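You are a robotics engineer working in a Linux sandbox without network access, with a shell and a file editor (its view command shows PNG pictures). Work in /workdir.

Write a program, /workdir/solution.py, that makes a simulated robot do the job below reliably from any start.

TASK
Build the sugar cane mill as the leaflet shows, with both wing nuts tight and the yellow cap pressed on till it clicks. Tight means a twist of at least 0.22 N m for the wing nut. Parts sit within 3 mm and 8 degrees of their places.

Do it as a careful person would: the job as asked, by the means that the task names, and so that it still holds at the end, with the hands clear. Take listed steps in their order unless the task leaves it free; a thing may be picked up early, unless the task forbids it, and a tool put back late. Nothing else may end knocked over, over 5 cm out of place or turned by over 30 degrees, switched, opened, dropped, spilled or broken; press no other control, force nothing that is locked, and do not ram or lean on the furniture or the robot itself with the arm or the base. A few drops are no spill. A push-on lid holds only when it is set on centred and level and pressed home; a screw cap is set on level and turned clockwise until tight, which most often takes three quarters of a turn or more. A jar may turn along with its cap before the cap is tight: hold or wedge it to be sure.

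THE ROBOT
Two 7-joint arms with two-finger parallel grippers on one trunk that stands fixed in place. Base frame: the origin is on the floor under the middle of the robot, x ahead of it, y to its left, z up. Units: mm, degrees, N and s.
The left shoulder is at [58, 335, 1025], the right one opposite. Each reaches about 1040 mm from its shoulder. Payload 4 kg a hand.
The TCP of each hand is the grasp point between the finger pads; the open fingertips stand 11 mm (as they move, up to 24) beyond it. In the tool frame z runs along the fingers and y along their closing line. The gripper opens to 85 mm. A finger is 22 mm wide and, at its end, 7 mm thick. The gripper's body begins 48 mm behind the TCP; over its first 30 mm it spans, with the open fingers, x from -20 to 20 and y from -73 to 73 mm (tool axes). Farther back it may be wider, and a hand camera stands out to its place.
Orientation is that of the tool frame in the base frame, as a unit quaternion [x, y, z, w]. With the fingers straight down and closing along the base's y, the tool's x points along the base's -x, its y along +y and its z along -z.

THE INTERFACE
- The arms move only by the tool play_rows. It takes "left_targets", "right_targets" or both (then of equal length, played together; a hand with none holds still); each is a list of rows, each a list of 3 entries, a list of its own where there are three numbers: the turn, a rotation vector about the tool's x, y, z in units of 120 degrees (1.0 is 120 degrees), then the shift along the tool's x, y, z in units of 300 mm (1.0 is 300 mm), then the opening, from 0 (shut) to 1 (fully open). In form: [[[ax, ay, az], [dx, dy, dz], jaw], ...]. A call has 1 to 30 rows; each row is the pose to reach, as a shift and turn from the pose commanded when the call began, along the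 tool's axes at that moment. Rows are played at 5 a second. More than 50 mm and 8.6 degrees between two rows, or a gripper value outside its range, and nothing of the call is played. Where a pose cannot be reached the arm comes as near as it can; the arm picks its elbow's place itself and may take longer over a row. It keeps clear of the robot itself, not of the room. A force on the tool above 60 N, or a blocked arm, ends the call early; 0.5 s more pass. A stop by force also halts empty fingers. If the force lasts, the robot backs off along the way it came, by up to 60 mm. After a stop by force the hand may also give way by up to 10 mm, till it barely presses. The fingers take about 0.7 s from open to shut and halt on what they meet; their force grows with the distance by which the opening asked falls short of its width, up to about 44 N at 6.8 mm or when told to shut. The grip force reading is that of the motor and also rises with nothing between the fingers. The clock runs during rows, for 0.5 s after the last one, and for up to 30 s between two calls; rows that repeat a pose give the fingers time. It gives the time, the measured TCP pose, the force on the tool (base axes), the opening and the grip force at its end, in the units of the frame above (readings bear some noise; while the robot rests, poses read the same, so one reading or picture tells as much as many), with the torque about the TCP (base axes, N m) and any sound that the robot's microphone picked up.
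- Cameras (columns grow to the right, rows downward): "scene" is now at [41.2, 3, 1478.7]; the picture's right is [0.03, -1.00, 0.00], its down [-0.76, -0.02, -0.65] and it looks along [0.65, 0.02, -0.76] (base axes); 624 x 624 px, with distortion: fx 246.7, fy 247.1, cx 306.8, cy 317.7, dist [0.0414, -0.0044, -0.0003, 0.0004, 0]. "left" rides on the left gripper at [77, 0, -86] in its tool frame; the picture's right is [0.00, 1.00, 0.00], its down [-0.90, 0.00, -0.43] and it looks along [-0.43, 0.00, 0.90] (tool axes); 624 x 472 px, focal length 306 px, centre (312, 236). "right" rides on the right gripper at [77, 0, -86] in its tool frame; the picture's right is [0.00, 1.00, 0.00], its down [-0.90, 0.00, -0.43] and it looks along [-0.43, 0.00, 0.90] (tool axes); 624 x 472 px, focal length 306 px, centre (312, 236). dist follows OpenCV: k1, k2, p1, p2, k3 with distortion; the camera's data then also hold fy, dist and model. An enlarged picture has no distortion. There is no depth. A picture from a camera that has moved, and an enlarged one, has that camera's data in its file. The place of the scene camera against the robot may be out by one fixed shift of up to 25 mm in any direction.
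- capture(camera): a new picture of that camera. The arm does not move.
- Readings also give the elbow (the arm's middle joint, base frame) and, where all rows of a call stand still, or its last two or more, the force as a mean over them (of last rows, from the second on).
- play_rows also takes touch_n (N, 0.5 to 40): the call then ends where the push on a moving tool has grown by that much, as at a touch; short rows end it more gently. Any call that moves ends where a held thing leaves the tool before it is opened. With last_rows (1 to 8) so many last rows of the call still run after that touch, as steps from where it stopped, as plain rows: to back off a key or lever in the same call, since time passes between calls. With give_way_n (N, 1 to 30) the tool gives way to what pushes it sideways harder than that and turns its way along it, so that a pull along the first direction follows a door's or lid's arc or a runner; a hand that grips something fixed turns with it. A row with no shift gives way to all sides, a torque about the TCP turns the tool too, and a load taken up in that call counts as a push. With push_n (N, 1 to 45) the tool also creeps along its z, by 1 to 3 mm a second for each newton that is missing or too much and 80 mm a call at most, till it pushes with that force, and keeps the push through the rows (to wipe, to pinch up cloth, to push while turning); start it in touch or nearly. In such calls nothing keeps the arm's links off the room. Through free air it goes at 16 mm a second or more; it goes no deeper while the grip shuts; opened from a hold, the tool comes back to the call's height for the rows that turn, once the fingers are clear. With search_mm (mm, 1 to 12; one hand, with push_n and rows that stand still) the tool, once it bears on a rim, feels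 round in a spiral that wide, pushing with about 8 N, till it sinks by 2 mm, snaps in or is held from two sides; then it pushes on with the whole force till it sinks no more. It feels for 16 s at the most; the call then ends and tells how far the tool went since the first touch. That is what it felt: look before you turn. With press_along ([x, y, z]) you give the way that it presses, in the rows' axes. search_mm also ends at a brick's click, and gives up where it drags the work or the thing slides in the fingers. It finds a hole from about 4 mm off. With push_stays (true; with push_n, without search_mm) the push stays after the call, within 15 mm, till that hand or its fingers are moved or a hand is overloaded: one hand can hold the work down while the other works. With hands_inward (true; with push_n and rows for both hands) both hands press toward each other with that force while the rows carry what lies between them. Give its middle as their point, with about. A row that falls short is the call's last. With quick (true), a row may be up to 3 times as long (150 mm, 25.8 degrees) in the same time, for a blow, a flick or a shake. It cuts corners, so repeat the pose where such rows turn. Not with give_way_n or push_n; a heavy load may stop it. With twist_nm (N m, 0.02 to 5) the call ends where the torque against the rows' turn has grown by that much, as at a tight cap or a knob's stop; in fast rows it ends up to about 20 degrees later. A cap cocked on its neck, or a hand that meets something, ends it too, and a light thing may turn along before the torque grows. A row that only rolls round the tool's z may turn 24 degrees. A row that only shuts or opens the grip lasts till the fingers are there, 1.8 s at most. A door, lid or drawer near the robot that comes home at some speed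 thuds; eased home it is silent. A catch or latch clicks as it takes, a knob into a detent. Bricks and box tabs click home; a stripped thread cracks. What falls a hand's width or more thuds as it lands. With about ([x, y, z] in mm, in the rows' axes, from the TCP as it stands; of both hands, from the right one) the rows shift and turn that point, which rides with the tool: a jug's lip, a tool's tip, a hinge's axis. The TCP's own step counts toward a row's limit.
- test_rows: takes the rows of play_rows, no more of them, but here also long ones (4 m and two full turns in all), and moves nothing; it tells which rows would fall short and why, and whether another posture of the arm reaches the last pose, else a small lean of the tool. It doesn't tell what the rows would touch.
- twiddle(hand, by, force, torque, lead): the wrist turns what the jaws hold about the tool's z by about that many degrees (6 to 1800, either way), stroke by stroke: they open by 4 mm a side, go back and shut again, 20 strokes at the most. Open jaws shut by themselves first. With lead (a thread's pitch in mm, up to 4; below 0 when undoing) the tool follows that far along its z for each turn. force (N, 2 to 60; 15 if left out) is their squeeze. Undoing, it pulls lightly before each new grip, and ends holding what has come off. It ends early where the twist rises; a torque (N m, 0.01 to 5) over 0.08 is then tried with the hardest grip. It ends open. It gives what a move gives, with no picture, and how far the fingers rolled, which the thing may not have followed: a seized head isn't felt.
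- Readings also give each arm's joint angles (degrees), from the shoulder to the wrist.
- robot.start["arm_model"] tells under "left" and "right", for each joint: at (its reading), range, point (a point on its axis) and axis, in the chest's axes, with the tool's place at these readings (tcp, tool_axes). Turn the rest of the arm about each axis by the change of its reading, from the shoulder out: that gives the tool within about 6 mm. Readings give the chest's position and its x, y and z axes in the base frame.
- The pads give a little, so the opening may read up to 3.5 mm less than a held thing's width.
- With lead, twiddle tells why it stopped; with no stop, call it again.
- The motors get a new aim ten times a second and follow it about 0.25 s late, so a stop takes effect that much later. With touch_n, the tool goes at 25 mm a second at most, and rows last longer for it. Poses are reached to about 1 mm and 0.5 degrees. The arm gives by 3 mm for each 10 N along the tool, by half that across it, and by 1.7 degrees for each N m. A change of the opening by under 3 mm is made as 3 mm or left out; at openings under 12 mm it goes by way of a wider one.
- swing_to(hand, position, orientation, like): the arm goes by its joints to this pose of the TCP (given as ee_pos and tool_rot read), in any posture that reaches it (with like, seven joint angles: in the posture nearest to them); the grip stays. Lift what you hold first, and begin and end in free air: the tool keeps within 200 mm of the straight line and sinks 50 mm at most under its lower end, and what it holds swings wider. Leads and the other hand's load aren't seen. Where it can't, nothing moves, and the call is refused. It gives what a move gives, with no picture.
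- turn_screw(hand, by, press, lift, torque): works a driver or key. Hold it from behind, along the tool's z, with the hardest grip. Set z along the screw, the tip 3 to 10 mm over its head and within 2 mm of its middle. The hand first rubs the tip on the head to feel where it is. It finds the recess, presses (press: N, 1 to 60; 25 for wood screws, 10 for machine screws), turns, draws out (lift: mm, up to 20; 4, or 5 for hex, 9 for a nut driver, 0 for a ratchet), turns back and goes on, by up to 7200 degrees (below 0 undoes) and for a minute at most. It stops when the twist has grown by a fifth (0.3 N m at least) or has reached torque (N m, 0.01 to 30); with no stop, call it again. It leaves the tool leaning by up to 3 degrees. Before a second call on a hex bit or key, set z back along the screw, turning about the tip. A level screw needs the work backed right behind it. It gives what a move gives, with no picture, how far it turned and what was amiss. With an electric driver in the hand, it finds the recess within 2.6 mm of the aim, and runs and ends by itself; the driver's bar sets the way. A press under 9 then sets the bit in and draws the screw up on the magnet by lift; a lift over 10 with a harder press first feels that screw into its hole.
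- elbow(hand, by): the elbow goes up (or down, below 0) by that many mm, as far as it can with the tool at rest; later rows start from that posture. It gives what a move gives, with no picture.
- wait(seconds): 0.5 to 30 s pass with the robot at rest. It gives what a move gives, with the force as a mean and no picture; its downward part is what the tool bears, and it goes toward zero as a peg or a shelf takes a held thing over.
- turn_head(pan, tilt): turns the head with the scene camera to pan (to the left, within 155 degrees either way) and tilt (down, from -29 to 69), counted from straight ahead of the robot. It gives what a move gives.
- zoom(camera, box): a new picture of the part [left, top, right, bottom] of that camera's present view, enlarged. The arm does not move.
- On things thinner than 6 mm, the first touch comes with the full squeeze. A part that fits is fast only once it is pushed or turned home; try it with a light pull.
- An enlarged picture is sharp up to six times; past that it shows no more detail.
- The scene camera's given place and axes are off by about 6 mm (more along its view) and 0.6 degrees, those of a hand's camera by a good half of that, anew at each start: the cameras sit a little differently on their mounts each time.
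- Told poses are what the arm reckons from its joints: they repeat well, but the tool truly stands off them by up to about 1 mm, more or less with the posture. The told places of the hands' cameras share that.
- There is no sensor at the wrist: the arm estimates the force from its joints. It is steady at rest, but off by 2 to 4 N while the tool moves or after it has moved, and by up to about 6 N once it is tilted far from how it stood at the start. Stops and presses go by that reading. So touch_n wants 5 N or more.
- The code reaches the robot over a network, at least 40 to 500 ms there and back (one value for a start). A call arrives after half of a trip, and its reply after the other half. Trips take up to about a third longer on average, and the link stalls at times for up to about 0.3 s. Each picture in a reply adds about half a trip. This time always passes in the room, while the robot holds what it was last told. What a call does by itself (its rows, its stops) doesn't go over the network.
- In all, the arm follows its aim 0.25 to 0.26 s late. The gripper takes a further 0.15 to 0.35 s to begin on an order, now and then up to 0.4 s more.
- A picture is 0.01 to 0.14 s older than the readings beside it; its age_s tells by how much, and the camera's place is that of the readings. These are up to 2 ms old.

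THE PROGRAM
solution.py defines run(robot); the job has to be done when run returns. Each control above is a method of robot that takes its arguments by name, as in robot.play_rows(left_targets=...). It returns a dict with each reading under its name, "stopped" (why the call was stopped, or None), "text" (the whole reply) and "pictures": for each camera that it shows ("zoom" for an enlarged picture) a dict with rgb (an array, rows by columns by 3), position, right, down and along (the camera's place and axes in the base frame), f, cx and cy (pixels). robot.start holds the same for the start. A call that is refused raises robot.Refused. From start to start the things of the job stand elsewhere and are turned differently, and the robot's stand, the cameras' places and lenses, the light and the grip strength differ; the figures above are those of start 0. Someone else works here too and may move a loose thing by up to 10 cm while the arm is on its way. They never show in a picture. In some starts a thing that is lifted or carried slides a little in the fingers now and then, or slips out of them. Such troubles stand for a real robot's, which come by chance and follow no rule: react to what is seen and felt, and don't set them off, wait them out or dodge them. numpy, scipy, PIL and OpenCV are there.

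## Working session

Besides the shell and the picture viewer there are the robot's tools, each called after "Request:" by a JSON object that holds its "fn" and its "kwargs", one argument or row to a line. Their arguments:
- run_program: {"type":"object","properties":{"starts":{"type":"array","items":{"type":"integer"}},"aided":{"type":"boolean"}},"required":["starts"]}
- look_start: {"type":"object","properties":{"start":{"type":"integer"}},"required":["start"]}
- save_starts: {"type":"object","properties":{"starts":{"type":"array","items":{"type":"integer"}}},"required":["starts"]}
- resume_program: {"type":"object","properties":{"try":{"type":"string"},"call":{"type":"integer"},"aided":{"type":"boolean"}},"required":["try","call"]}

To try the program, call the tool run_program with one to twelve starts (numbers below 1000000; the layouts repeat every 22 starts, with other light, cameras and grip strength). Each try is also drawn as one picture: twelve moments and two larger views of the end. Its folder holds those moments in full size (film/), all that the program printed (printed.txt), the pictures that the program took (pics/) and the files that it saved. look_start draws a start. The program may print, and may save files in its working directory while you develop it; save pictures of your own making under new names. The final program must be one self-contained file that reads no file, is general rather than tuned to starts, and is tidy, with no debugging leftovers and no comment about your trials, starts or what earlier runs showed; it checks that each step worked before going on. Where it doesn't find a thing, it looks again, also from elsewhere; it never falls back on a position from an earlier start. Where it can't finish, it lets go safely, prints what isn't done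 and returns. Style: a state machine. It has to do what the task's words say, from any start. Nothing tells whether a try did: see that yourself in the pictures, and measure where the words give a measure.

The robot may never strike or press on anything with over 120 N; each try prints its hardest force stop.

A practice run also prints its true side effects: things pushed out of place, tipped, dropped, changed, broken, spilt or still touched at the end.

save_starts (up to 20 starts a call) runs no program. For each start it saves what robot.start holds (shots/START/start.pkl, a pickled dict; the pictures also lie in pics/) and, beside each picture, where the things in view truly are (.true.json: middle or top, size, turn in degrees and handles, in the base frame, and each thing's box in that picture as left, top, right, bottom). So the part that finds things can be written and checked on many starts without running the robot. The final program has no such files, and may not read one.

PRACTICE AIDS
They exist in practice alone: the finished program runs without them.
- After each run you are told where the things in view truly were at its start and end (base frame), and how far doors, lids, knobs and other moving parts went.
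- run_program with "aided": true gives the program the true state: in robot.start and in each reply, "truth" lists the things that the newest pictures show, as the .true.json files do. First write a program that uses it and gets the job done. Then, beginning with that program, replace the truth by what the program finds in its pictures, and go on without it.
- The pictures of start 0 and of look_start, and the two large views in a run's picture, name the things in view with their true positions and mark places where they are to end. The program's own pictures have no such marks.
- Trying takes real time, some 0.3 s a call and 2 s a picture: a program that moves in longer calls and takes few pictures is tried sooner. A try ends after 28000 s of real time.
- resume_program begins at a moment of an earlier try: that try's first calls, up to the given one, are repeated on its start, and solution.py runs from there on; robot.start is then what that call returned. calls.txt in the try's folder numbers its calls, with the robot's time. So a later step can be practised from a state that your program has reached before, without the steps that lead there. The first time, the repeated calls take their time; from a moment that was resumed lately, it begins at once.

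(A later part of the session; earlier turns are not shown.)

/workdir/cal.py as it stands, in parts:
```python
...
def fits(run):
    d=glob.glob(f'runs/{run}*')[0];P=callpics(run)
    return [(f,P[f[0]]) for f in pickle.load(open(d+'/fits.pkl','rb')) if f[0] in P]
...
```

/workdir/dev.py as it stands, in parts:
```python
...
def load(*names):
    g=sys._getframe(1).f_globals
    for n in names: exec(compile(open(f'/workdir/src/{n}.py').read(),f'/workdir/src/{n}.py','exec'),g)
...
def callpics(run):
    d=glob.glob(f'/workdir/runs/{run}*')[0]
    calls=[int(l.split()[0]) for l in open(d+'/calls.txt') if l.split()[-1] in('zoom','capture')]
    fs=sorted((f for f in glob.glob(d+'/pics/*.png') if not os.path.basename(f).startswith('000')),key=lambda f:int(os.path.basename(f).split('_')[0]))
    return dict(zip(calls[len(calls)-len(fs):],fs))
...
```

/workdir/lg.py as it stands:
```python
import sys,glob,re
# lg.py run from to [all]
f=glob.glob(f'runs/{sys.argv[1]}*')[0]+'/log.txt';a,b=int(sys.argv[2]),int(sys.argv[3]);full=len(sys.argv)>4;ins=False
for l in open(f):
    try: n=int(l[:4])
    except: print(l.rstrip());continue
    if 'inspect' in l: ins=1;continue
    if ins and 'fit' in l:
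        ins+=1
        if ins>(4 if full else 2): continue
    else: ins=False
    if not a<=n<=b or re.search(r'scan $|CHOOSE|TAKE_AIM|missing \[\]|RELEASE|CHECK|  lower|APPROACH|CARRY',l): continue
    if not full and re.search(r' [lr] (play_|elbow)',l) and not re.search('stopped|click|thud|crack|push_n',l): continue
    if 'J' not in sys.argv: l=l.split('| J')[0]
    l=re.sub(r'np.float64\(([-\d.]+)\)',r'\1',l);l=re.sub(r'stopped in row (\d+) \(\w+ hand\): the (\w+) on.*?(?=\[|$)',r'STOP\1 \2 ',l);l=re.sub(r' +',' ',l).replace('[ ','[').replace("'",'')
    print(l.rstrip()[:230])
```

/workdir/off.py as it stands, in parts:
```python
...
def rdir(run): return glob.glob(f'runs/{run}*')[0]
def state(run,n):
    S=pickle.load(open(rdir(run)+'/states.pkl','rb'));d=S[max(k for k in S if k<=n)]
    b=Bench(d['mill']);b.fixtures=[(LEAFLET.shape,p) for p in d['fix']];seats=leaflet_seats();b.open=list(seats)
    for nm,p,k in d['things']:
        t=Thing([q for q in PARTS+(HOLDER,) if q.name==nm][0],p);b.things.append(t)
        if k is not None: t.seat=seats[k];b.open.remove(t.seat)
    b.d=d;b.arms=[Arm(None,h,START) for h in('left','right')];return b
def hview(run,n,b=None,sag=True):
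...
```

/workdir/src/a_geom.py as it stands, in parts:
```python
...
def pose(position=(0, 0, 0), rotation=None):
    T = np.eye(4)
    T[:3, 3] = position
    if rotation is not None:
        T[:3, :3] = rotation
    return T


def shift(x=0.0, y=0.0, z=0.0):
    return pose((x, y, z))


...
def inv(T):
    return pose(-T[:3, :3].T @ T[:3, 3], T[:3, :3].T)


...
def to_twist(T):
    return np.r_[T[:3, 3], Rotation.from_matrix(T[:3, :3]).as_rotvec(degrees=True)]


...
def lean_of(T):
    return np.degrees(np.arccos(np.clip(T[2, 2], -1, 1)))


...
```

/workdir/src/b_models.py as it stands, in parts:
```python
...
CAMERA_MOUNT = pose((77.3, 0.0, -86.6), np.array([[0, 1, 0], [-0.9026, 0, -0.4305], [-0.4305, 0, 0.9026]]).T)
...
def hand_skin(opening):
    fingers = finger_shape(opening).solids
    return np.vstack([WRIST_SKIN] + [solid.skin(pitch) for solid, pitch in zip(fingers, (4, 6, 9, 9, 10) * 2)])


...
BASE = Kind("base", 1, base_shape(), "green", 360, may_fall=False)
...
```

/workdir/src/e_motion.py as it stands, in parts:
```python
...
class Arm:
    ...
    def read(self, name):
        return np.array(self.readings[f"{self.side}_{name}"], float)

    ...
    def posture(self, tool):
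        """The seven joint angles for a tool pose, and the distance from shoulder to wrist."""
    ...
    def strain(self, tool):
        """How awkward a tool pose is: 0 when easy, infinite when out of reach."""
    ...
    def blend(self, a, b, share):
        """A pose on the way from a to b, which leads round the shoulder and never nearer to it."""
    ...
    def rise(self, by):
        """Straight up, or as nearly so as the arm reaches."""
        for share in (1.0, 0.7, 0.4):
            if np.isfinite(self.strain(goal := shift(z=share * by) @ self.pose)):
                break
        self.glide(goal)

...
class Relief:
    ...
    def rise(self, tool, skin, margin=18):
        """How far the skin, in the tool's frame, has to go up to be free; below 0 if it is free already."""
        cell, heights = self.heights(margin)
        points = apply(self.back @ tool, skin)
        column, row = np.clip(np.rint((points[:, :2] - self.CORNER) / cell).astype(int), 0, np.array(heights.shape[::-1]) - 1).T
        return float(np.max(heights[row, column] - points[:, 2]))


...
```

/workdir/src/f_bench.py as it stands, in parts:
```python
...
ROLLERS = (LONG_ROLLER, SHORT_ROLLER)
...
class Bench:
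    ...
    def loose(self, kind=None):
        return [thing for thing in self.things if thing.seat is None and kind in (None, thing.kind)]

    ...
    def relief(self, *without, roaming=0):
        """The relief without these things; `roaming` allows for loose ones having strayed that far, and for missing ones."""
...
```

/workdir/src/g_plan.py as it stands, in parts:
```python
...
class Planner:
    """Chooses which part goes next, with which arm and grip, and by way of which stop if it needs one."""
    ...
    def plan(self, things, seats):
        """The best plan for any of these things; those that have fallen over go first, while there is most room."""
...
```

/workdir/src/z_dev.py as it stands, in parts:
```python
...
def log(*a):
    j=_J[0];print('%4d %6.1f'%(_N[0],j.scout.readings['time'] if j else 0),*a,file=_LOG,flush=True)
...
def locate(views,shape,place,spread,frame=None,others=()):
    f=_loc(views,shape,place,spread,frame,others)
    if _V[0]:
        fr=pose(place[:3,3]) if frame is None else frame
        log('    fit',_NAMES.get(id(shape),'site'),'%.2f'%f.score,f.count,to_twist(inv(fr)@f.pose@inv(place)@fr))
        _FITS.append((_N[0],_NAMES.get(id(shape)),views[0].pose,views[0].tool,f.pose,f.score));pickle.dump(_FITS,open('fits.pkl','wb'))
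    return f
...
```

Request:
{"fn": "run_program", "kwargs": {
  "starts": [2,8]
}}

```text
start 2: the program ran to its end; ended at 332 s after 112 calls; force stops 0; side effects: none; picture: runs/021_start2/film.png
truly, at the start (base frame, mm): brass bush middle [767.0, 142.0, 729.0], turned -108.0 degrees; short roller middle [808.0, 470.0, 782.0], turned 122.0 degrees; red gear wheel middle [642.0, -229.0, 731.0], turned -31.0 degrees; brass bush middle [794.0, -325.0, 729.0], turned 52.0 degrees; long drive roller middle [462.0, 440.0, 745.0], turned 89.0 degrees; red gear wheel middle [784.0, -188.0, 731.0], turned -139.0 degrees; brass bush middle [468.0, -50.0, 729.0], turned -21.0 degrees; short roller middle [735.0, 41.0, 782.0], turned -112.0 degrees; red gear wheel middle [512.0, -418.0, 731.0], turned 64.0 degrees; cane guide middle [589.0, 302.0, 759.0], turned 0.0 degrees; top beam middle [534.0, 56.0, 728.0], turned 89.0 degrees; mill crank middle [635.0, -412.0, 755.0], turned 147.0 degrees; wing nut middle [764.0, 268.0, 730.0], turned -102.0 degrees; wing nut middle [471.0, 220.0, 730.0], turned 111.0 degrees; yellow shaft cap middle [596.0, -307.0, 728.0], turned 11.0 degrees; wooden roller holder middle [590.0, 412.0, 731.0], turned -90.0 degrees
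truly, at the end (base frame, mm): brass bush middle [641.0, 94.0, 761.0], turned -4.0 degrees; short roller middle [808.0, 470.0, 782.0], turned 122.0 degrees; red gear wheel middle [642.0, -229.0, 731.0], turned -31.0 degrees; brass bush middle [640.0, 40.0, 760.0], turned 67.0 degrees; long drive roller middle [716.0, 389.0, 745.0], turned 180.0 degrees; red gear wheel middle [784.0, -188.0, 731.0], turned -139.0 degrees; brass bush middle [640.0, -14.0, 760.0], turned 24.0 degrees; short roller middle [735.0, 41.0, 782.0], turned -112.0 degrees; red gear wheel middle [512.0, -418.0, 731.0], turned 64.0 degrees; cane guide middle [589.0, 302.0, 759.0], turned 0.0 degrees; top beam middle [534.0, 56.0, 728.0], turned 89.0 degrees; mill crank middle [635.0, -412.0, 755.0], turned 147.0 degrees; wing nut middle [764.0, 268.0, 730.0], turned -102.0 degrees; wing nut middle [471.0, 220.0, 730.0], turned 111.0 degrees; yellow shaft cap middle [596.0, -307.0, 728.0], turned 11.0 degrees; wooden roller holder middle [590.0, 412.0, 731.0], turned -90.0 degrees
setback 27 grasp the fingers did not get hold of the bush
setback 110 approach the left arm has no free way
setback 110 approach the left arm has no free way
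setback 110 approach the left arm has no free way
setback 110 approach the left arm has no free way
setback 110 approach the left arm has no free way
setback 110 approach the left arm has no free way
setback 110 approach the left arm has no free way
setback 110 approach the left arm has no free way
setback 110 approach the left arm has no free way
setback 110 approach the left arm has no free way
setback 110 approach the left arm has no free way
setback 110 approach the left arm has no free way
setback 110 approach the left arm has no free way
Not done: step 3, the long roller is not mounted.
Not done: step 3, the short roller is not mounted.
Not done: step 3, the short roller is not mounted.
Not done: step 4, the cane guide is not mounted.
Not done: step 5, the top beam is not mounted.
Not done: step 6, the wing nut is not mounted.
Not done: step 6, the wing nut is not mounted.
Not done: step 7, the gear is not mounted.
Not done: step 7, the gear is not mounted.
Not done: step 7, the gear is not mounted.
Not done: step 8, the crank is not mounted.
Not done: step 9, the cap is not mounted.
Not done: the left arm has no free way.
end: calls 112 time 331.2 real 365 cpu 92

start 8: the program ran to its end; ended at 1115 s after 480 calls; force stops 0; side effects: none; picture: runs/021_start8/film.png
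truly, at the start (base frame, mm): brass bush middle [736.0, 23.0, 729.0], turned 13.0 degrees; short roller middle [675.0, 217.0, 782.0], turned 64.0 degrees; red gear wheel middle [762.0, -452.0, 731.0], turned -37.0 degrees; brass bush middle [689.0, -326.0, 729.0], turned 103.0 degrees; long drive roller middle [574.0, 556.0, 796.0], turned 176.0 degrees; red gear wheel middle [492.0, -274.0, 731.0], turned -49.0 degrees; brass bush middle [745.0, -297.0, 729.0], turned -110.0 degrees; short roller middle [465.0, 314.0, 782.0], turned -102.0 degrees; red gear wheel middle [687.0, -220.0, 731.0], turned 92.0 degrees; cane guide middle [550.0, 257.0, 759.0], turned 0.0 degrees; top beam middle [527.0, -36.0, 728.0], turned 97.0 degrees; mill crank middle [714.0, -97.0, 755.0], turned 83.0 degrees; wing nut middle [780.0, 81.0, 730.0], turned 93.0 degrees; wing nut middle [642.0, 325.0, 730.0], turned -126.0 degrees; yellow shaft cap middle [633.0, -379.0, 728.0], turned -166.0 degrees; wooden roller holder middle [550.0, 367.0, 731.0], turned -90.0 degrees
truly, at the end (base frame, mm): short roller middle [640.0, -14.0, 816.0], turned 14.0 degrees; red gear wheel middle [640.0, -14.0, 867.0], turned 15.0 degrees; long drive roller middle [640.0, 40.0, 829.0], turned 180.0 degrees; red gear wheel middle [640.0, 95.0, 867.0], turned -75.0 degrees; short roller middle [640.0, 95.0, 815.0], turned -75.0 degrees; red gear wheel middle [640.0, 40.0, 867.0], turned 90.0 degrees; cane guide middle [598.0, 67.0, 795.0], turned 90.0 degrees; top beam middle [640.0, 40.0, 848.0], turned 90.0 degrees; mill crank middle [684.0, 40.0, 911.0], turned 0.0 degrees; wing nut middle [640.0, -76.0, 866.0], turned -25.0 degrees; wing nut middle [640.0, 156.0, 866.0], turned 176.0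 degrees; yellow shaft cap middle [641.0, 40.0, 904.0], turned -151.0 degrees; wooden roller holder middle [550.0, 367.0, 731.0], turned -90.0 degrees
end: calls 480 time 1115.4 real 1375 cpu 194
```

```bash
cd /workdir && grep -h deck runs/021*/log.txt; python lg.py 021_start2 20 112 | cut -c1-150 | awk '!s[substr($0,12)]++' | head -90; python ins.py 021_start8 | sed -E 's/ F\[[^]]*\]//g' | cut -c1-150
```

```text
  19   78.8    deck 759.2944218530865
  19   69.2    deck 758.9944218530866
 22 85.5 fit bush 0.74 486 [0. 0. -0. 0. -0. 0.]
 22 85.5 plan bush [767.3 140.7 728.8] lean0 left w 30 tilt 10 roll 0 open 46 cost-1.8 seat [0. -54. -10.] cpu1.2
 22 85.5 GRASP bush
 27 102.7 setback the fingers did not get hold of the bush
 27 102.7 plan bush [468.8 -50.1 728.8] lean0 left w 30 tilt 10 roll 0 open 46 cost0.3 seat [0. -54. -10.] cpu1.2
 31 112.2 fit bush 0.78 486 [-0. 0. -0. -0. -0. 0.]
 31 112.2 plan bush [467.8 -50.4 728.8] lean0 left w 30 tilt 10 roll 0 open 46 cost-1.7 seat [0. -54. -10.] cpu1.3
 31 112.2 GRASP bush
 35 124.8 fit bush 0.69 469 [0.7 0. 0. -0. -0. 0. ]
 35 124.8 fit bush 0.88 469 [-0. 0.1 1.7 0.3 0.3 0.1]
 37 130.6 fit bush 0.91 469 [-0. -0. 0. 0. -0. 0.2]
 38 130.6 fit site 0.76 498 [0.1 -0.2 -0. 0. 0. 0. ]
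 38 130.6 INSERT bush
 41 137.3 fit bush 0.92 469 [-0. -0. 0. 0. -0. 0.2]
 43 142.1 l play_ 5 {touch_n: 9.0} [638.8 -14. 786.9] w30.0 F [0.6 1.2 -1.2] Tz-0.04 stopped in row 5 (left hand): TOUCH
 43 142.1 -> 2.92
 45 148.8 l play_ 28 {touch_n: 40.0} [639.5 -14.1 784.7] w30.0 F [0.6 0.5 1.5] Tz0.02 stopped in row 22 (left hand): TOUCH
 48 152.7 fit bush 0.93 486 [-0.1 -0.3 0. 0. 0. -0.4]
 48 152.7 fit bush 0.95 486 [0. -0.3 0.6 0.1 0.1 0. ]
 48 152.7 plan bush [767.3 140.7 728.8] lean0 left w 30 tilt 10 roll 0 open 46 cost0.2 seat [0. 0. -10.] cpu0.6
 51 160.9 plan bush [794.4 -325.2 728.8] lean0 right w 30 tilt 10 roll 0 open 46 cost0.7 seat [0. 0. -10.] cpu0.6
 56 177.4 fit bush 0.79 485 [-0. -0. 0. 0. 0. -0.]
 56 177.4 plan bush [792.8 -326.5 728.8] lean0 right w 30 tilt 10 roll 0 open 46 cost-1.8 seat [0. 0. -10.] cpu0.6
 60 189.2 fit bush 0.77 469 [-1.7 0.1 0. 0. 0. -0.1]
 62 195.7 fit bush 0.80 469 [-0. -0.1 0.6 0. -0. 3.3]
 63 195.7 fit site 0.63 900 [0. -1.1 0. -0. -0. -0. ]
 66 201.8 fit bush 0.79 469 [-0. -0. 0. 0. -0. -0.1]
 68 206.6 r play_ 5 {touch_n: 9.0} [636.5 37.3 787.4] w30.0 F [2. 0.4 0.4] Tz0.09 stopped in row 5 (right hand): TOUCH
 68 206.6 -> 2.1
 70 213.4 r play_ 28 {touch_n: 40.0} [636.6 37.5 785.7] w30.0 F [1.1 0.4 2.5] Tz0.06 stopped in row 22 (right hand): TOUCH
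 73 217.1 fit bush 0.73 485 [-0.3 0.6 0. 0. -0. -0.1]
 73 217.1 fit bush 0.95 485 [0.1 0.9 2.2 0.5 -0.1 0. ]
 73 217.1 plan bush [790.8 82.6 728.8] lean0 left w 30 tilt 30 roll 0 open 46 cost3.8 seat [0. 54. -10.] cpu0.2
 78 233.5 fit bush 0.83 462 [0. 0. -0. -0. 0. 0.]
 78 233.5 plan bush [790.7 82.7 728.8] lean0 left w 30 tilt 30 roll 0 open 46 cost1.3 seat [0. 54. -10.] cpu0.2
 82 244.2 fit bush 0.68 443 [1.2 0. 0. -0. -0. 0.1]
 82 244.2 fit bush 0.92 444 [1. 0.2 1.6 0.7 0.5 0.3]
 85 256.2 fit bush 0.94 444 [-0. -0. 0. 0. -0. 0.1]
 86 256.2 fit site 0.67 900 [0. -1. 0. -0. -0. 0.]
 89 263.2 fit bush 0.93 444 [-0. -0. 0.1 0. -0. 0. ]
 91 267.8 l play_ 5 {touch_n: 9.0} [634.9 89.5 787.7] w30.0 F [1.7 1.9 -0.7] Tz-0.04 stopped in row 5 (left hand): TOUCH
 91 267.8 -> 4.2
 93 274.1 l play_ 28 {touch_n: 40.0} [635.4 90.3 785.4] w30.0 F [-1.8 3.2 1.3] Tz-0.13 stopped in row 19 (left hand): TOUCH
 96 278.2 fit bush 0.70 465 [0.2 0.2 0. -0. 0. -0.3]
 96 278.2 fit bush 0.92 459 [0.2 -0. 2.1 -0.9 0.5 0. ]
 96 278.2 plan long roller [462.2 438.7 744.2] lean90 left w 50 tilt -90 roll 0 open 66 cost2.6 STOP [80. 426.1 -15.1] cpu3.1
 99 289.1 fit long roller 0.65 479 [0. 0. -0. 0. -0. -0.]
 99 289.1 plan long roller [462.6 439.1 744.2] lean90 left w 50 tilt -90 roll 0 open 66 cost0.6 STOP [80. 426.1 -15.1] cpu3.0
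 99 289.1 GRASP long roller
 103 302.9 fit long roller 0.60 331 [-0.6 0.1 -0. 0.7 1.6 0.6]
 103 302.9 fit long roller 0.74 321 [-0.7 -0.4 1.2 0.2 0.7 0. ]
 103 302.9 SET_DOWN
 105 310.6 fit long roller 0.65 330 [0. -0. 0. -7.7 -0. 0.1]
 105 310.6 fit long roller 0.67 320 [0.1 0. -0.1 0.7 -0.2 -0.1]
 105 310.6 fit long roller 0.67 329 [0.1 -0.1 -0.1 -13.1 -0.2 0. ]
 108 318.3 l play_ 9 {touch_n: 7.0} [718.9 409.5 754.5] w49.2 F [0.6 2.7 -3. ] Tz-0.09 stopped in row 8 (left hand): TOUCH
 108 318.3 -> 1.86
 110 322.0 plan long roller [720. 389.3 744.2] lean90 left w 50 tilt 45 roll 0 open 61 cost8.8 seat [0. 0. -6.6] cpu0.1
 110 322.0 setback the left arm has no free way
 110 322.0 plan long roller [720. 389.3 744.2] lean90 left w 50 tilt 45 roll 0 open 61 cost11.8 seat [0. 0. -6.6] cpu0.2
 110 322.0 plan long roller [720. 389.3 744.2] lean90 left w 50 tilt 45 roll 0 open 61 cost14.8 seat [0. 0. -6.6] cpu0.1
 110 322.0 plan long roller [720. 389.3 744.2] lean90 left w 50 tilt 45 roll 0 open 61 cost17.8 seat [0. 0. -6.6] cpu0.1
 110 322.0 plan long roller [720. 389.3 744.2] lean90 left w 50 tilt 45 roll 0 open 61 cost20.8 seat [0. 0. -6.6] cpu0.1
 110 322.0 plan long roller [720. 389.3 744.2] lean90 left w 50 tilt 45 roll 0 open 61 cost23.8 seat [0. 0. -6.6] cpu0.1
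 110 322.0 plan long roller [720. 389.3 744.2] lean90 left w 50 tilt 45 roll 0 open 61 cost26.8 seat [0. 0. -6.6] cpu0.2
 110 322.0 plan long roller [720. 389.3 744.2] lean90 left w 50 tilt 45 roll 0 open 61 cost29.8 seat [0. 0. -6.6] cpu0.2
 110 322.0 plan long roller [720. 389.3 744.2] lean90 left w 50 tilt 45 roll 0 open 61 cost32.8 seat [0. 0. -6.6] cpu0.2
 110 322.0 plan long roller [720. 389.3 744.2] lean90 left w 50 tilt 45 roll 0 open 61 cost35.8 seat [0. 0. -6.6] cpu0.2
 110 322.0 plan long roller [720. 389.3 744.2] lean90 left w 50 tilt 45 roll 0 open 61 cost38.8 seat [0. 0. -6.6] cpu0.2
 110 322.0 plan long roller [720. 389.3 744.2] lean90 left w 50 tilt 45 roll 0 open 61 cost41.8 seat [0. 0. -6.6] cpu0.2
 110 322.0 plan long roller [720. 389.3 744.2] lean90 left w 50 tilt 45 roll 0 open 61 cost44.8 seat [0. 0. -6.6] cpu0.2
 110 322.0 FINISH
runs/021_start8
 29 bush l10 site 0.82 510 [-0.7 0.4 0] d[0.7 -0.5] h0.51 d[1.4 -0.6]T chk 0.95 486 [0.8 -0.1 0 0 0 0.3] / 0.96 486 [0.7 0 -0.4 0 0.1 0]
 51 bush r10 site 0.63 900 [0.2 0.4 0] d[0.3 0.7]T h3.89 d[1. 0.8]T chk 0.62 486 [-0.2 0.5 0 0 0 0.1] / 0.96 483 [-0.3 0.7 2.8 -1.9 2.9 0]
 79 bush r10 site 0.65 900 [0 0.5 0] d[-0.1 -0.7] h0.5 d[0.3 -1.]T chk 0.78 486 [-0.2 0.8 0 0 0 -0.1] / 0.96 486 [0.2 1. 1.8 -0.1 0 0]
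 101 long ro l0 site 0.80 900 [-0.2 0.2 0] d[0.1 -1.2] h0.14 chk 0.65 745 [-0.7 0.1 0 0 0 -2.2] / 0.76 741 [0.2 0.4 -0.8 0.2 -0.8 -0.9]
 119 short r l0 site 0.61 900 [-0.1 0.4 0] d[1.2 0.8] h0.89 chk 0.69 643 [0 0.5 0 0 0 -0.4] / 0.74 643 [-0.4 0.3 -1.2 -0.2 0 -0.5]
 137 short r l10 site 0.56 900 [0 0.1 0] d[0.3 -0.6] h-0.82 chk 0.66 630 [-1.3 -0.1 0 0 0 -1.6] / 0.79 629 [0 -0.7 0.1 -0.4 -0.8 -1.4]
 155 cane gu l0 site 0.58 900 [-0.5 1.1 0] d[0.7 -1.] h1.13 chk 0.81 271 [0 -0.1 0 0 0 -0.1] / 0.83 271 [-0.2 -0.3 -0.5 -0.2 -0.1 -0.1]
 175 top bea r10 site 0.68 900 [-0.5 1.1 0 0 0 -0.3] d[0.4 -0.7]T h2.4 chk 0.70 424 [0.4 -0.2 0] / 0.77 427 [0.4 0.2 2.1 0.4 0.2 0]
 195 wing nu l0 site 0.72 199 [-0.6 0.4 0] d[0.4 -0.7]T h7.56 
 296 wing nu r0 site 0.64 178 [-0.2 0.7 0] d[-0.3 -0.7]T h7.29 
 379 gear r10 site 0.73 386 [-1.4 1. 0 0 0 -0.6] d[0 -0.7] h3.96 d[0.3 -0.1] h0.16 chk 0.70 900 [0 0.9 0 0 0 0.1] / 0.80 900 [0.5 1. 1.5 -0.1 -0.2 0.1
 400 gear r10 site 0.68 259 [-0.4 0.5 0 0 0 -1.2] d[0.7 -1.1] h13.5 d[0.7 -1.1] h0.01 chk 0.70 900 [-0.4 0.8 0 0 0 -0.2] / 0.80 900 [0 1. 1.6 -0.1 -0.
 421 gear r10 site 0.73 228 [-0.1 1.2 0 0 0 2.1] d[0.1 -0.8] h13.26 d[0.6 -0.4] h-0.14 chk 0.68 900 [-0.2 0.7 0] / 0.82 900 [0.2 1. 1.9 -0.1 -0.1 0.1]
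 441 crank r20 site 0.69 515 [-1. 1.4 0 0 0 1.2] d[-0.2 -0.4] h3.46 d[0 -0.1] h-0.23 chk 0.65 564 [0.3 0.6 0 0 0 0.5] / 0.69 524 [0.7 0.5 1.6 -0.4 0 0
 461 cap r10 site 0.70 509 [-0.8 1.8 0 0 0 -0.5] d[0.7 -0.2] h0.88 chk 0.90 325 [1.3 -1.1 0 0 0 0.2] / 0.91 327 [1.2 -1.2 -0.5 0.3 0 0]
```

```bash
cd /workdir && cat > x.py <<'E'
from off import *
for d in sorted(glob.glob('runs/02[01]_*')):
    run=d[5:];F=pickle.load(open(d+'/fits.pkl','rb'));P=callpics(run);out={'l':[],'r':[]};b=state(run,60)
    for n,name,vp,tool,fp,sc in F:
        if name=='bush' and sc>0.9 and 744<fp[2,3]<756 and abs(lean_of(fp))>1e-2 and lean_of(fp)<1:
            p=json.load(open(P[n][:-4]+'.json'));axes=np.array([p['right'],p['down'],p['along']]).T;told=pose(p['position'],axes)
            sag=(told@inv(CAMERA_MOUNT))[2,3]-tool[2,3]
            i=np.argmin([np.abs((told@m)[:2,3]-vp[:2,3]).max() for m in b.d['mounts']])
            out['lr'[i]].append(round(float(fp[2,3]+sag-750),1))
    print(run,'survey %.1f'%b.mill[2,3],out,[to_twist(m).round(1) for m in b.d['mounts']])
E
python x.py; grep -B3 deck runs/021*/log.txt | cut -c1-150; python lg.py 021_start8 54 62 all | cut -c1-130;python lg.py 021_start2 22 27 all | cut -c1-130
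```

```text
020_start0 survey 761.2 {'l': [0.4], 'r': [0.9, 1.1]} [array([-0.3,  2.8,  1.8, -0.3, -0.2,  0.3]), array([ 1.1,  0.8, -7.5,  0.1,  0.3, -0.2])]
020_start1 survey 760.4 {'l': [-0.5, -0.4], 'r': []} [array([-0.2, -0.2, -6.7, -0.1,  0.3, -0.2]), array([ 3.4,  0.8,  7.6,  0. ,  0.3, -0.2])]
020_start2 survey 760.8 {'l': [0.1, 0.0], 'r': [2.8]} [array([-3. , -0.6,  6.5,  0. , -0. ,  0.1]), array([-3.6,  4.3, -2.3,  0.4,  0.1, -0.2])]
020_start4 survey 759.7 {'l': [-0.8, -0.9], 'r': [0.9]} [array([-2.1,  2. , -6.3,  0.3,  0.1, -0.3]), array([ 1.3,  0.2,  3.4, -0.1,  0.1,  0.1])]
020_start5 survey 760.8 {'l': [0.1], 'r': []} [array([ 2.3,  1.9, -0.9,  0.2,  0.4, -0.1]), array([-0.7, -1.4, -0.5,  0.4, -0.2, -0.5])]
020_start7 survey 762.3 {'l': [0.1], 'r': [1.4, 1.4]} [array([-3.3,  2.5, -0.4, -0.1,  0.1, -0. ]), array([-2.7,  2.5,  6.9,  0. , -0.3,  0.1])]
020_start8 survey 759.7 {'l': [-1.3], 'r': [0.7, 0.7]} [array([-0.7, -0. , -8.6,  0. , -0.2, -0.2]), array([ 1.5,  1. , -0.5, -0. , -0.2, -0.2])]
020_start9 survey 761.7 {'l': [-0.1], 'r': [0.6, 0.7]} [array([ 1. , -0.6,  4.2,  0.3, -0.3, -0.2]), array([-1.4,  1.7,  1.8, -0.2,  0.1,  0.1])]
021_start2 survey 759.3 {'l': [-0.1, 1.4], 'r': [1.5]} [array([-3. , -0.7,  6.5,  0. , -0. ,  0.1]), array([-3.6,  4.3, -2.3,  0.4,  0.1, -0.2])]
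021_start8 survey 759.0 {'l': [-1.4], 'r': [0.8]} [array([-0.7, -0. , -8.6,  0. , -0.2, -0.2]), array([ 1.5,  1. , -0.5, -0. , -0.2, -0.2])]
runs/021_start2/log.txt-  18   76.6       l play_ 6 {'touch_n': np.float64(8.0)} [674.5  39.8 783.5] w0.0 F [0.2 1.4 0.7] Tz-0.03 stopped in row 6 (le
runs/021_start2/log.txt-  19   78.8       l play_ 5  [674.2  39.3 839.7] w0.0 F [-0.5  1.6 -0.5] Tz-0.09     | J [ 20  64 -17  40  15  78 -31] nom [ 2
runs/021_start2/log.txt-  19   78.8   lift -0.9345481240615072 
runs/021_start2/log.txt:  19   78.8    deck 759.2944218530865
--
runs/021_start8/log.txt-  18   67.6       l play_ 6 {'touch_n': np.float64(8.0)} [674.6  39.7 783.2] w0.0 F [-1.2  1.   1.7] Tz0.07 stopped in row 6 (
runs/021_start8/log.txt-  19   69.2       l play_ 5  [674.2  39.2 839.2] w0.0 F [-1.8  0.1 -0.3] Tz-0.16     | J [ 21  63 -14  41  13  77 -30] nom [ 2
runs/021_start8/log.txt-  19   69.2   lift -0.46949981631053106 
runs/021_start8/log.txt:  19   69.2    deck 758.9944218530866
 54 139.3 fit bush 0.88 469 [-0. 0. -0. -0. -0. -0.7]
 55 140.8 r play_ 1 [638. 38.5 798.3] w30.0 F [-0.2 1.6 0.5] Tz-0.17
 56 142.7 r play_ 5 {touch_n: 9.0} [638.3 39.2 788.9] w30.0 F [-0.3 0.4 0.1] Tz-0.02 stopped in row 5 (right hand): TOUCH
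 56 142.7 -> 3.89
 57 143.5 r play_ 1 [638.2 39.2 788.9] w30.0 F [-2.5 -1. 5.4] Tz-0.04
 58 149.2 r play_ 28 {touch_n: 40.0} [639. 39.3 784.7] w30.0 F [-1.5 0.2 0.7] Tz-0.05 stopped in row 26 (right hand): TOUCH
 59 150.3 r play_ 1 [637.6 39.3 783.7] w40.0 F [-0.2 1.5 -0.2] Tz-0.10
 60 151.9 r play_ 5 [637.5 38.4 838.6] w40.0 F [0.1 1. 0.4] Tz-0.05
 61 151.9 fit bush 0.62 486 [-0.2 0.5 -0. 0. 0. 0.1]
 61 151.9 fit bush 0.96 483 [-0.3 0.7 2.8 -1.9 2.9 0. ]
 61 151.9 PRESS_HOME
 62 153.9 r play_ 1 [637.6 38.5 838.3] w40.0 F [0.2 0.9 0.4] Tz-0.07
 22 85.5 fit bush 0.74 486 [0. 0. -0. 0. -0. 0.]
 22 85.5 fit cap 0.51 323 [-1. 1.5 -0. -0. -0. 0. ]
 22 85.5 fit cap 0.47 396 [-1.6 1.2 0. 0. -0. -3.7]
 22 85.5 plan bush [767.3 140.7 728.8] lean0 left w 30 tilt 10 roll 0 open 46 cost-1.8 seat [0. -54. -10.] cpu1.2
 22 85.5 GRASP bush
 23 93.0 l play_ 1 [765.2 141.4 809.6] w46.0 F [0.6 1.8 -1. ] Tz0.00
 24 96.3 l play_ 11 {touch_n: 8.0} [765. 142.2 755.2] w46.0 F [0.9 1.2 -0.6] Tz-0.01
 25 98.6 l play_ 1 [765. 142.1 755.5] w0.0 F [0.9 1.1 -0.6] Tz0.02
 26 100.5 l play_ 1 [765.1 140.9 755.5] w46.4 F [0.7 2.2 -0.8] Tz-0.08
 27 102.7 l play_ 5 [764.9 141.3 810.4] w46.4 F [-0.2 2.7 -1.2] Tz-0.03
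 27 102.7 setback the fingers did not get hold of the bush
 27 102.7 plan bush [468.8 -50.1 728.8] lean0 left w 30 tilt 10 roll 0 open 46 cost0.3 seat [0. -54. -10.] cpu1.2
```

```bash
cd /workdir && cat > x.py <<'E'
from off import *
import collections
Z={'bush':750,'long roller':753.4,'short roller':753.4,'cane guide':760,'top beam':840,'wing nut':856,'gear':856,'crank':878,'cap':895.6}
R=collections.defaultdict(list)
for d in sorted(glob.glob('runs/02[01]_*')):
    run=d[5:];F=pickle.load(open(d+'/fits.pkl','rb'));P=callpics(run);b=state(run,60);L=open(d+'/log.txt').read().splitlines()
    chk={int(l[:4])+1 for l in L if 'CHECK' in l};ins={int(l[:4]):l.split('INSERT')[1].strip() for l in L if 'INSERT' in l};rows=[]
    for k,(n,name,vp,tool,fp,sc) in enumerate(F):
        p=json.load(open(P[n][:-4]+'.json'));told=pose(p['position'],np.array([p['right'],p['down'],p['along']]).T)
        sag=(told@inv(CAMERA_MOUNT))[2,3]-tool[2,3];i=np.argmin([np.abs((told@m)[:2,3]-vp[:2,3]).max() for m in b.d['mounts']])
        if n in chk and F[k-1][0]==n and sc>0.6 and lean_of(fp)<1.5: rows.append((name,i,fp[2,3]+sag-Z[name]))
        if name is None and run<'021' and (n in ins or n+1 in ins) and sc>0.5: nm=ins.get(n,ins.get(n+1));rows.append(('site '+nm,i,fp[2,3]+sag-Z[nm]))
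    off=[np.median([e for nm,j,e in rows if nm=='bush' and j==i] or [(-0.4,1.0)[i]]) for i in(0,1)];seen=set()
    for nm,i,e in rows:
        if (nm,i,round(e)) not in seen: seen.add((nm,i,round(e)));R[nm].append('%s%+.1f'%('lr'[i],e-off[i]))
for k in sorted(R): print(k,' '.join(R[k]))
E
python x.py
```

```text
bush r-0.1 l+0.0 l-0.0 l+0.0 r+0.0 l+0.1 r+0.0 l+0.0 r+0.0 l+0.0 l+0.0 r-0.0 r-0.0 l+0.0 l-0.8 r+0.0 l+0.8 l+0.0 r+0.1
cane guide l+0.3 l+0.2 l-0.1 l+0.4 l+0.1 l-0.0
cap r+0.4 r+0.3 r+0.0 l-0.1
crank r-0.4
gear r-0.1 l-0.2 r-0.0 r-0.5 r-0.5 r-0.4
long roller l-0.6 l-0.4 r-0.2 l-0.6 l-0.9 l-1.1 l-0.4
short roller l-1.0 l-0.9 r-0.1 l-0.7 l-1.1 l-0.5 r-0.9 r-1.1 l-0.5 l-0.8 l+0.5
site bush r+0.4 l-0.9 l-0.0 r-0.5 l-0.2 l-1.0 r-1.0 l-0.2 l+0.5 r+0.6 l-0.3 l-0.6 r+0.0 r+0.6 l+0.7 l-0.2 r+0.6 r+0.1 l+0.7
site cane guide l-0.1 l-0.2 l+0.5 l-0.2 l-0.9
site cap r+1.1 r+1.8 r+0.9 r+1.2
site crank r+2.6 r-0.2 r+4.6 r+4.1 r-1.4 r-2.6 r+0.1 r-2.0 r+0.1
site gear r+2.5 r+2.5 l+1.8 r+2.3 r+2.7 r+1.7 r+2.2
site long roller l+0.4 l-0.7 r+0.5 l-0.8 l+2.3 l-2.6 l-2.2
site short roller l-1.6 l-0.5 l+0.2 l-1.2 r-1.2 l-0.3 l-0.1 l-0.3 r+2.1 r+2.1 l-0.5
site top beam r-0.1 r+0.7 l-0.1 l+0.1 l+1.0 r-0.7
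site wing nut l+2.2 r-0.2 l+2.0 r+0.4 l+0.4 r+2.2
top beam r+1.0 l+0.3 r+0.2 r+0.1
wing nut l-0.3 r+0.1 l+0.3 r-0.1 l+0.4 r+0.0 l+0.1 r+0.0
```

```bash
cd /workdir && cat > x.py <<'E'
from off import *
b=state('021_start2',110);P=Planner(b.arms,b);a=b.arms[0]
S=pickle.load(open(rdir('021_start2')+'/states.pkl','rb'))
b0=state('021_start2',99);P0=Planner(b0.arms,b0);seats=[s for s in b0.open if s.step==3];p0=P0.plan([t for t in b0.loose() if t.kind in ROLLERS],seats)
start=shift(z=55)@p0.put.tool
p=P.plan([t for t in b.loose() if t.kind in ROLLERS],[s for s in b.open if s.step==3]);print(p.cost,p.pick.cost,p.put.cost)
rel=b.relief()
for s in np.linspace(0,1,11):
    T=a.blend(start,p.hover,s);r=max(rel.rise(T,hand_skin(85))+16,0);J,sp=a.posture(shift(z=r)@T);print('%.1f'%s,T[:3,3].round(),'rise%.0f'%r,J.round(),round(sp),a.strain(shift(z=r)@T))
E
python x.py
cat > y.py <<'E'
from off import *
for d in sorted(glob.glob('runs/020_*')):
    run=d[5:];b=state(run,30);P=callpics(run);n=[k for k in P if 'left' in P[k] or 'right' in P[k]][0];v=hview(run,n,b,0)
    f=locate([v],BASE.shape,b.mill,[8,8,5,0.3,0.3,2]);print(run,P[n][-9:],n,'%.2f'%f.score,'%.1f was %.1f'%(f.pose[2,3],b.mill[2,3]))
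E
python y.py
```

```text
8.802519008002015 4.643225866946336 4.11337477370874
0.0 [720. 410. 808.] rise0 [ -7.  61.   0.  49.   0.  70. -83.] 671 0.19431280293359887
0.1 [720. 410. 808.] rise0 [ -9.  63.   0.  44.  -4.  74. -62.] 682 0.11828397579897221
0.2 [720. 409. 808.] rise0 [-10.  68.   0.  34.  -6.  84. -43.] 704 1.1043258638042712
0.3 [720. 408. 808.] rise6 [-10.  80.   0.   6.  -6. 105. -27.] 734 inf
0.4 [720. 408. 807.] rise15 [ -8.  83.   0.   0.  -3. 115. -11.] 764 inf
0.5 [720. 407. 807.] rise0 [ -6.  85.   0.   0.   2. 117.   6.] 785 inf
0.6 [720. 407. 807.] rise1 [ -2.  86.   0.   0.  10. 119.  24.] 796 inf
0.7 [720. 406. 807.] rise9 [  1.  86.   0.   0.  20. 119.  41.] 793 inf
0.8 [720. 405. 806.] rise0 [  5.  88.   0.   0.  29. 115.  56.] 771 inf
0.9 [720. 405. 806.] rise0 [  9.  84.   0.  12.  36. 103.  65.] 731 inf
1.0 [720. 404. 806.] rise0 [12. 70.  0. 47. 45. 79. 62.] 675 0.3740455371242703
020_start0 _left.png 15 0.84 760.8 was 761.2
020_start1 _left.png 15 0.82 760.0 was 760.4
020_start2 _left.png 15 0.77 760.5 was 760.8
020_start4 _left.png 15 0.80 759.5 was 759.7
020_start5 _left.png 15 0.84 760.5 was 760.8
020_start7 right.png 15 0.84 762.1 was 762.3
020_start8 _left.png 15 0.82 759.5 was 759.7
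020_start9 right.png 15 0.83 761.4 was 761.7
```

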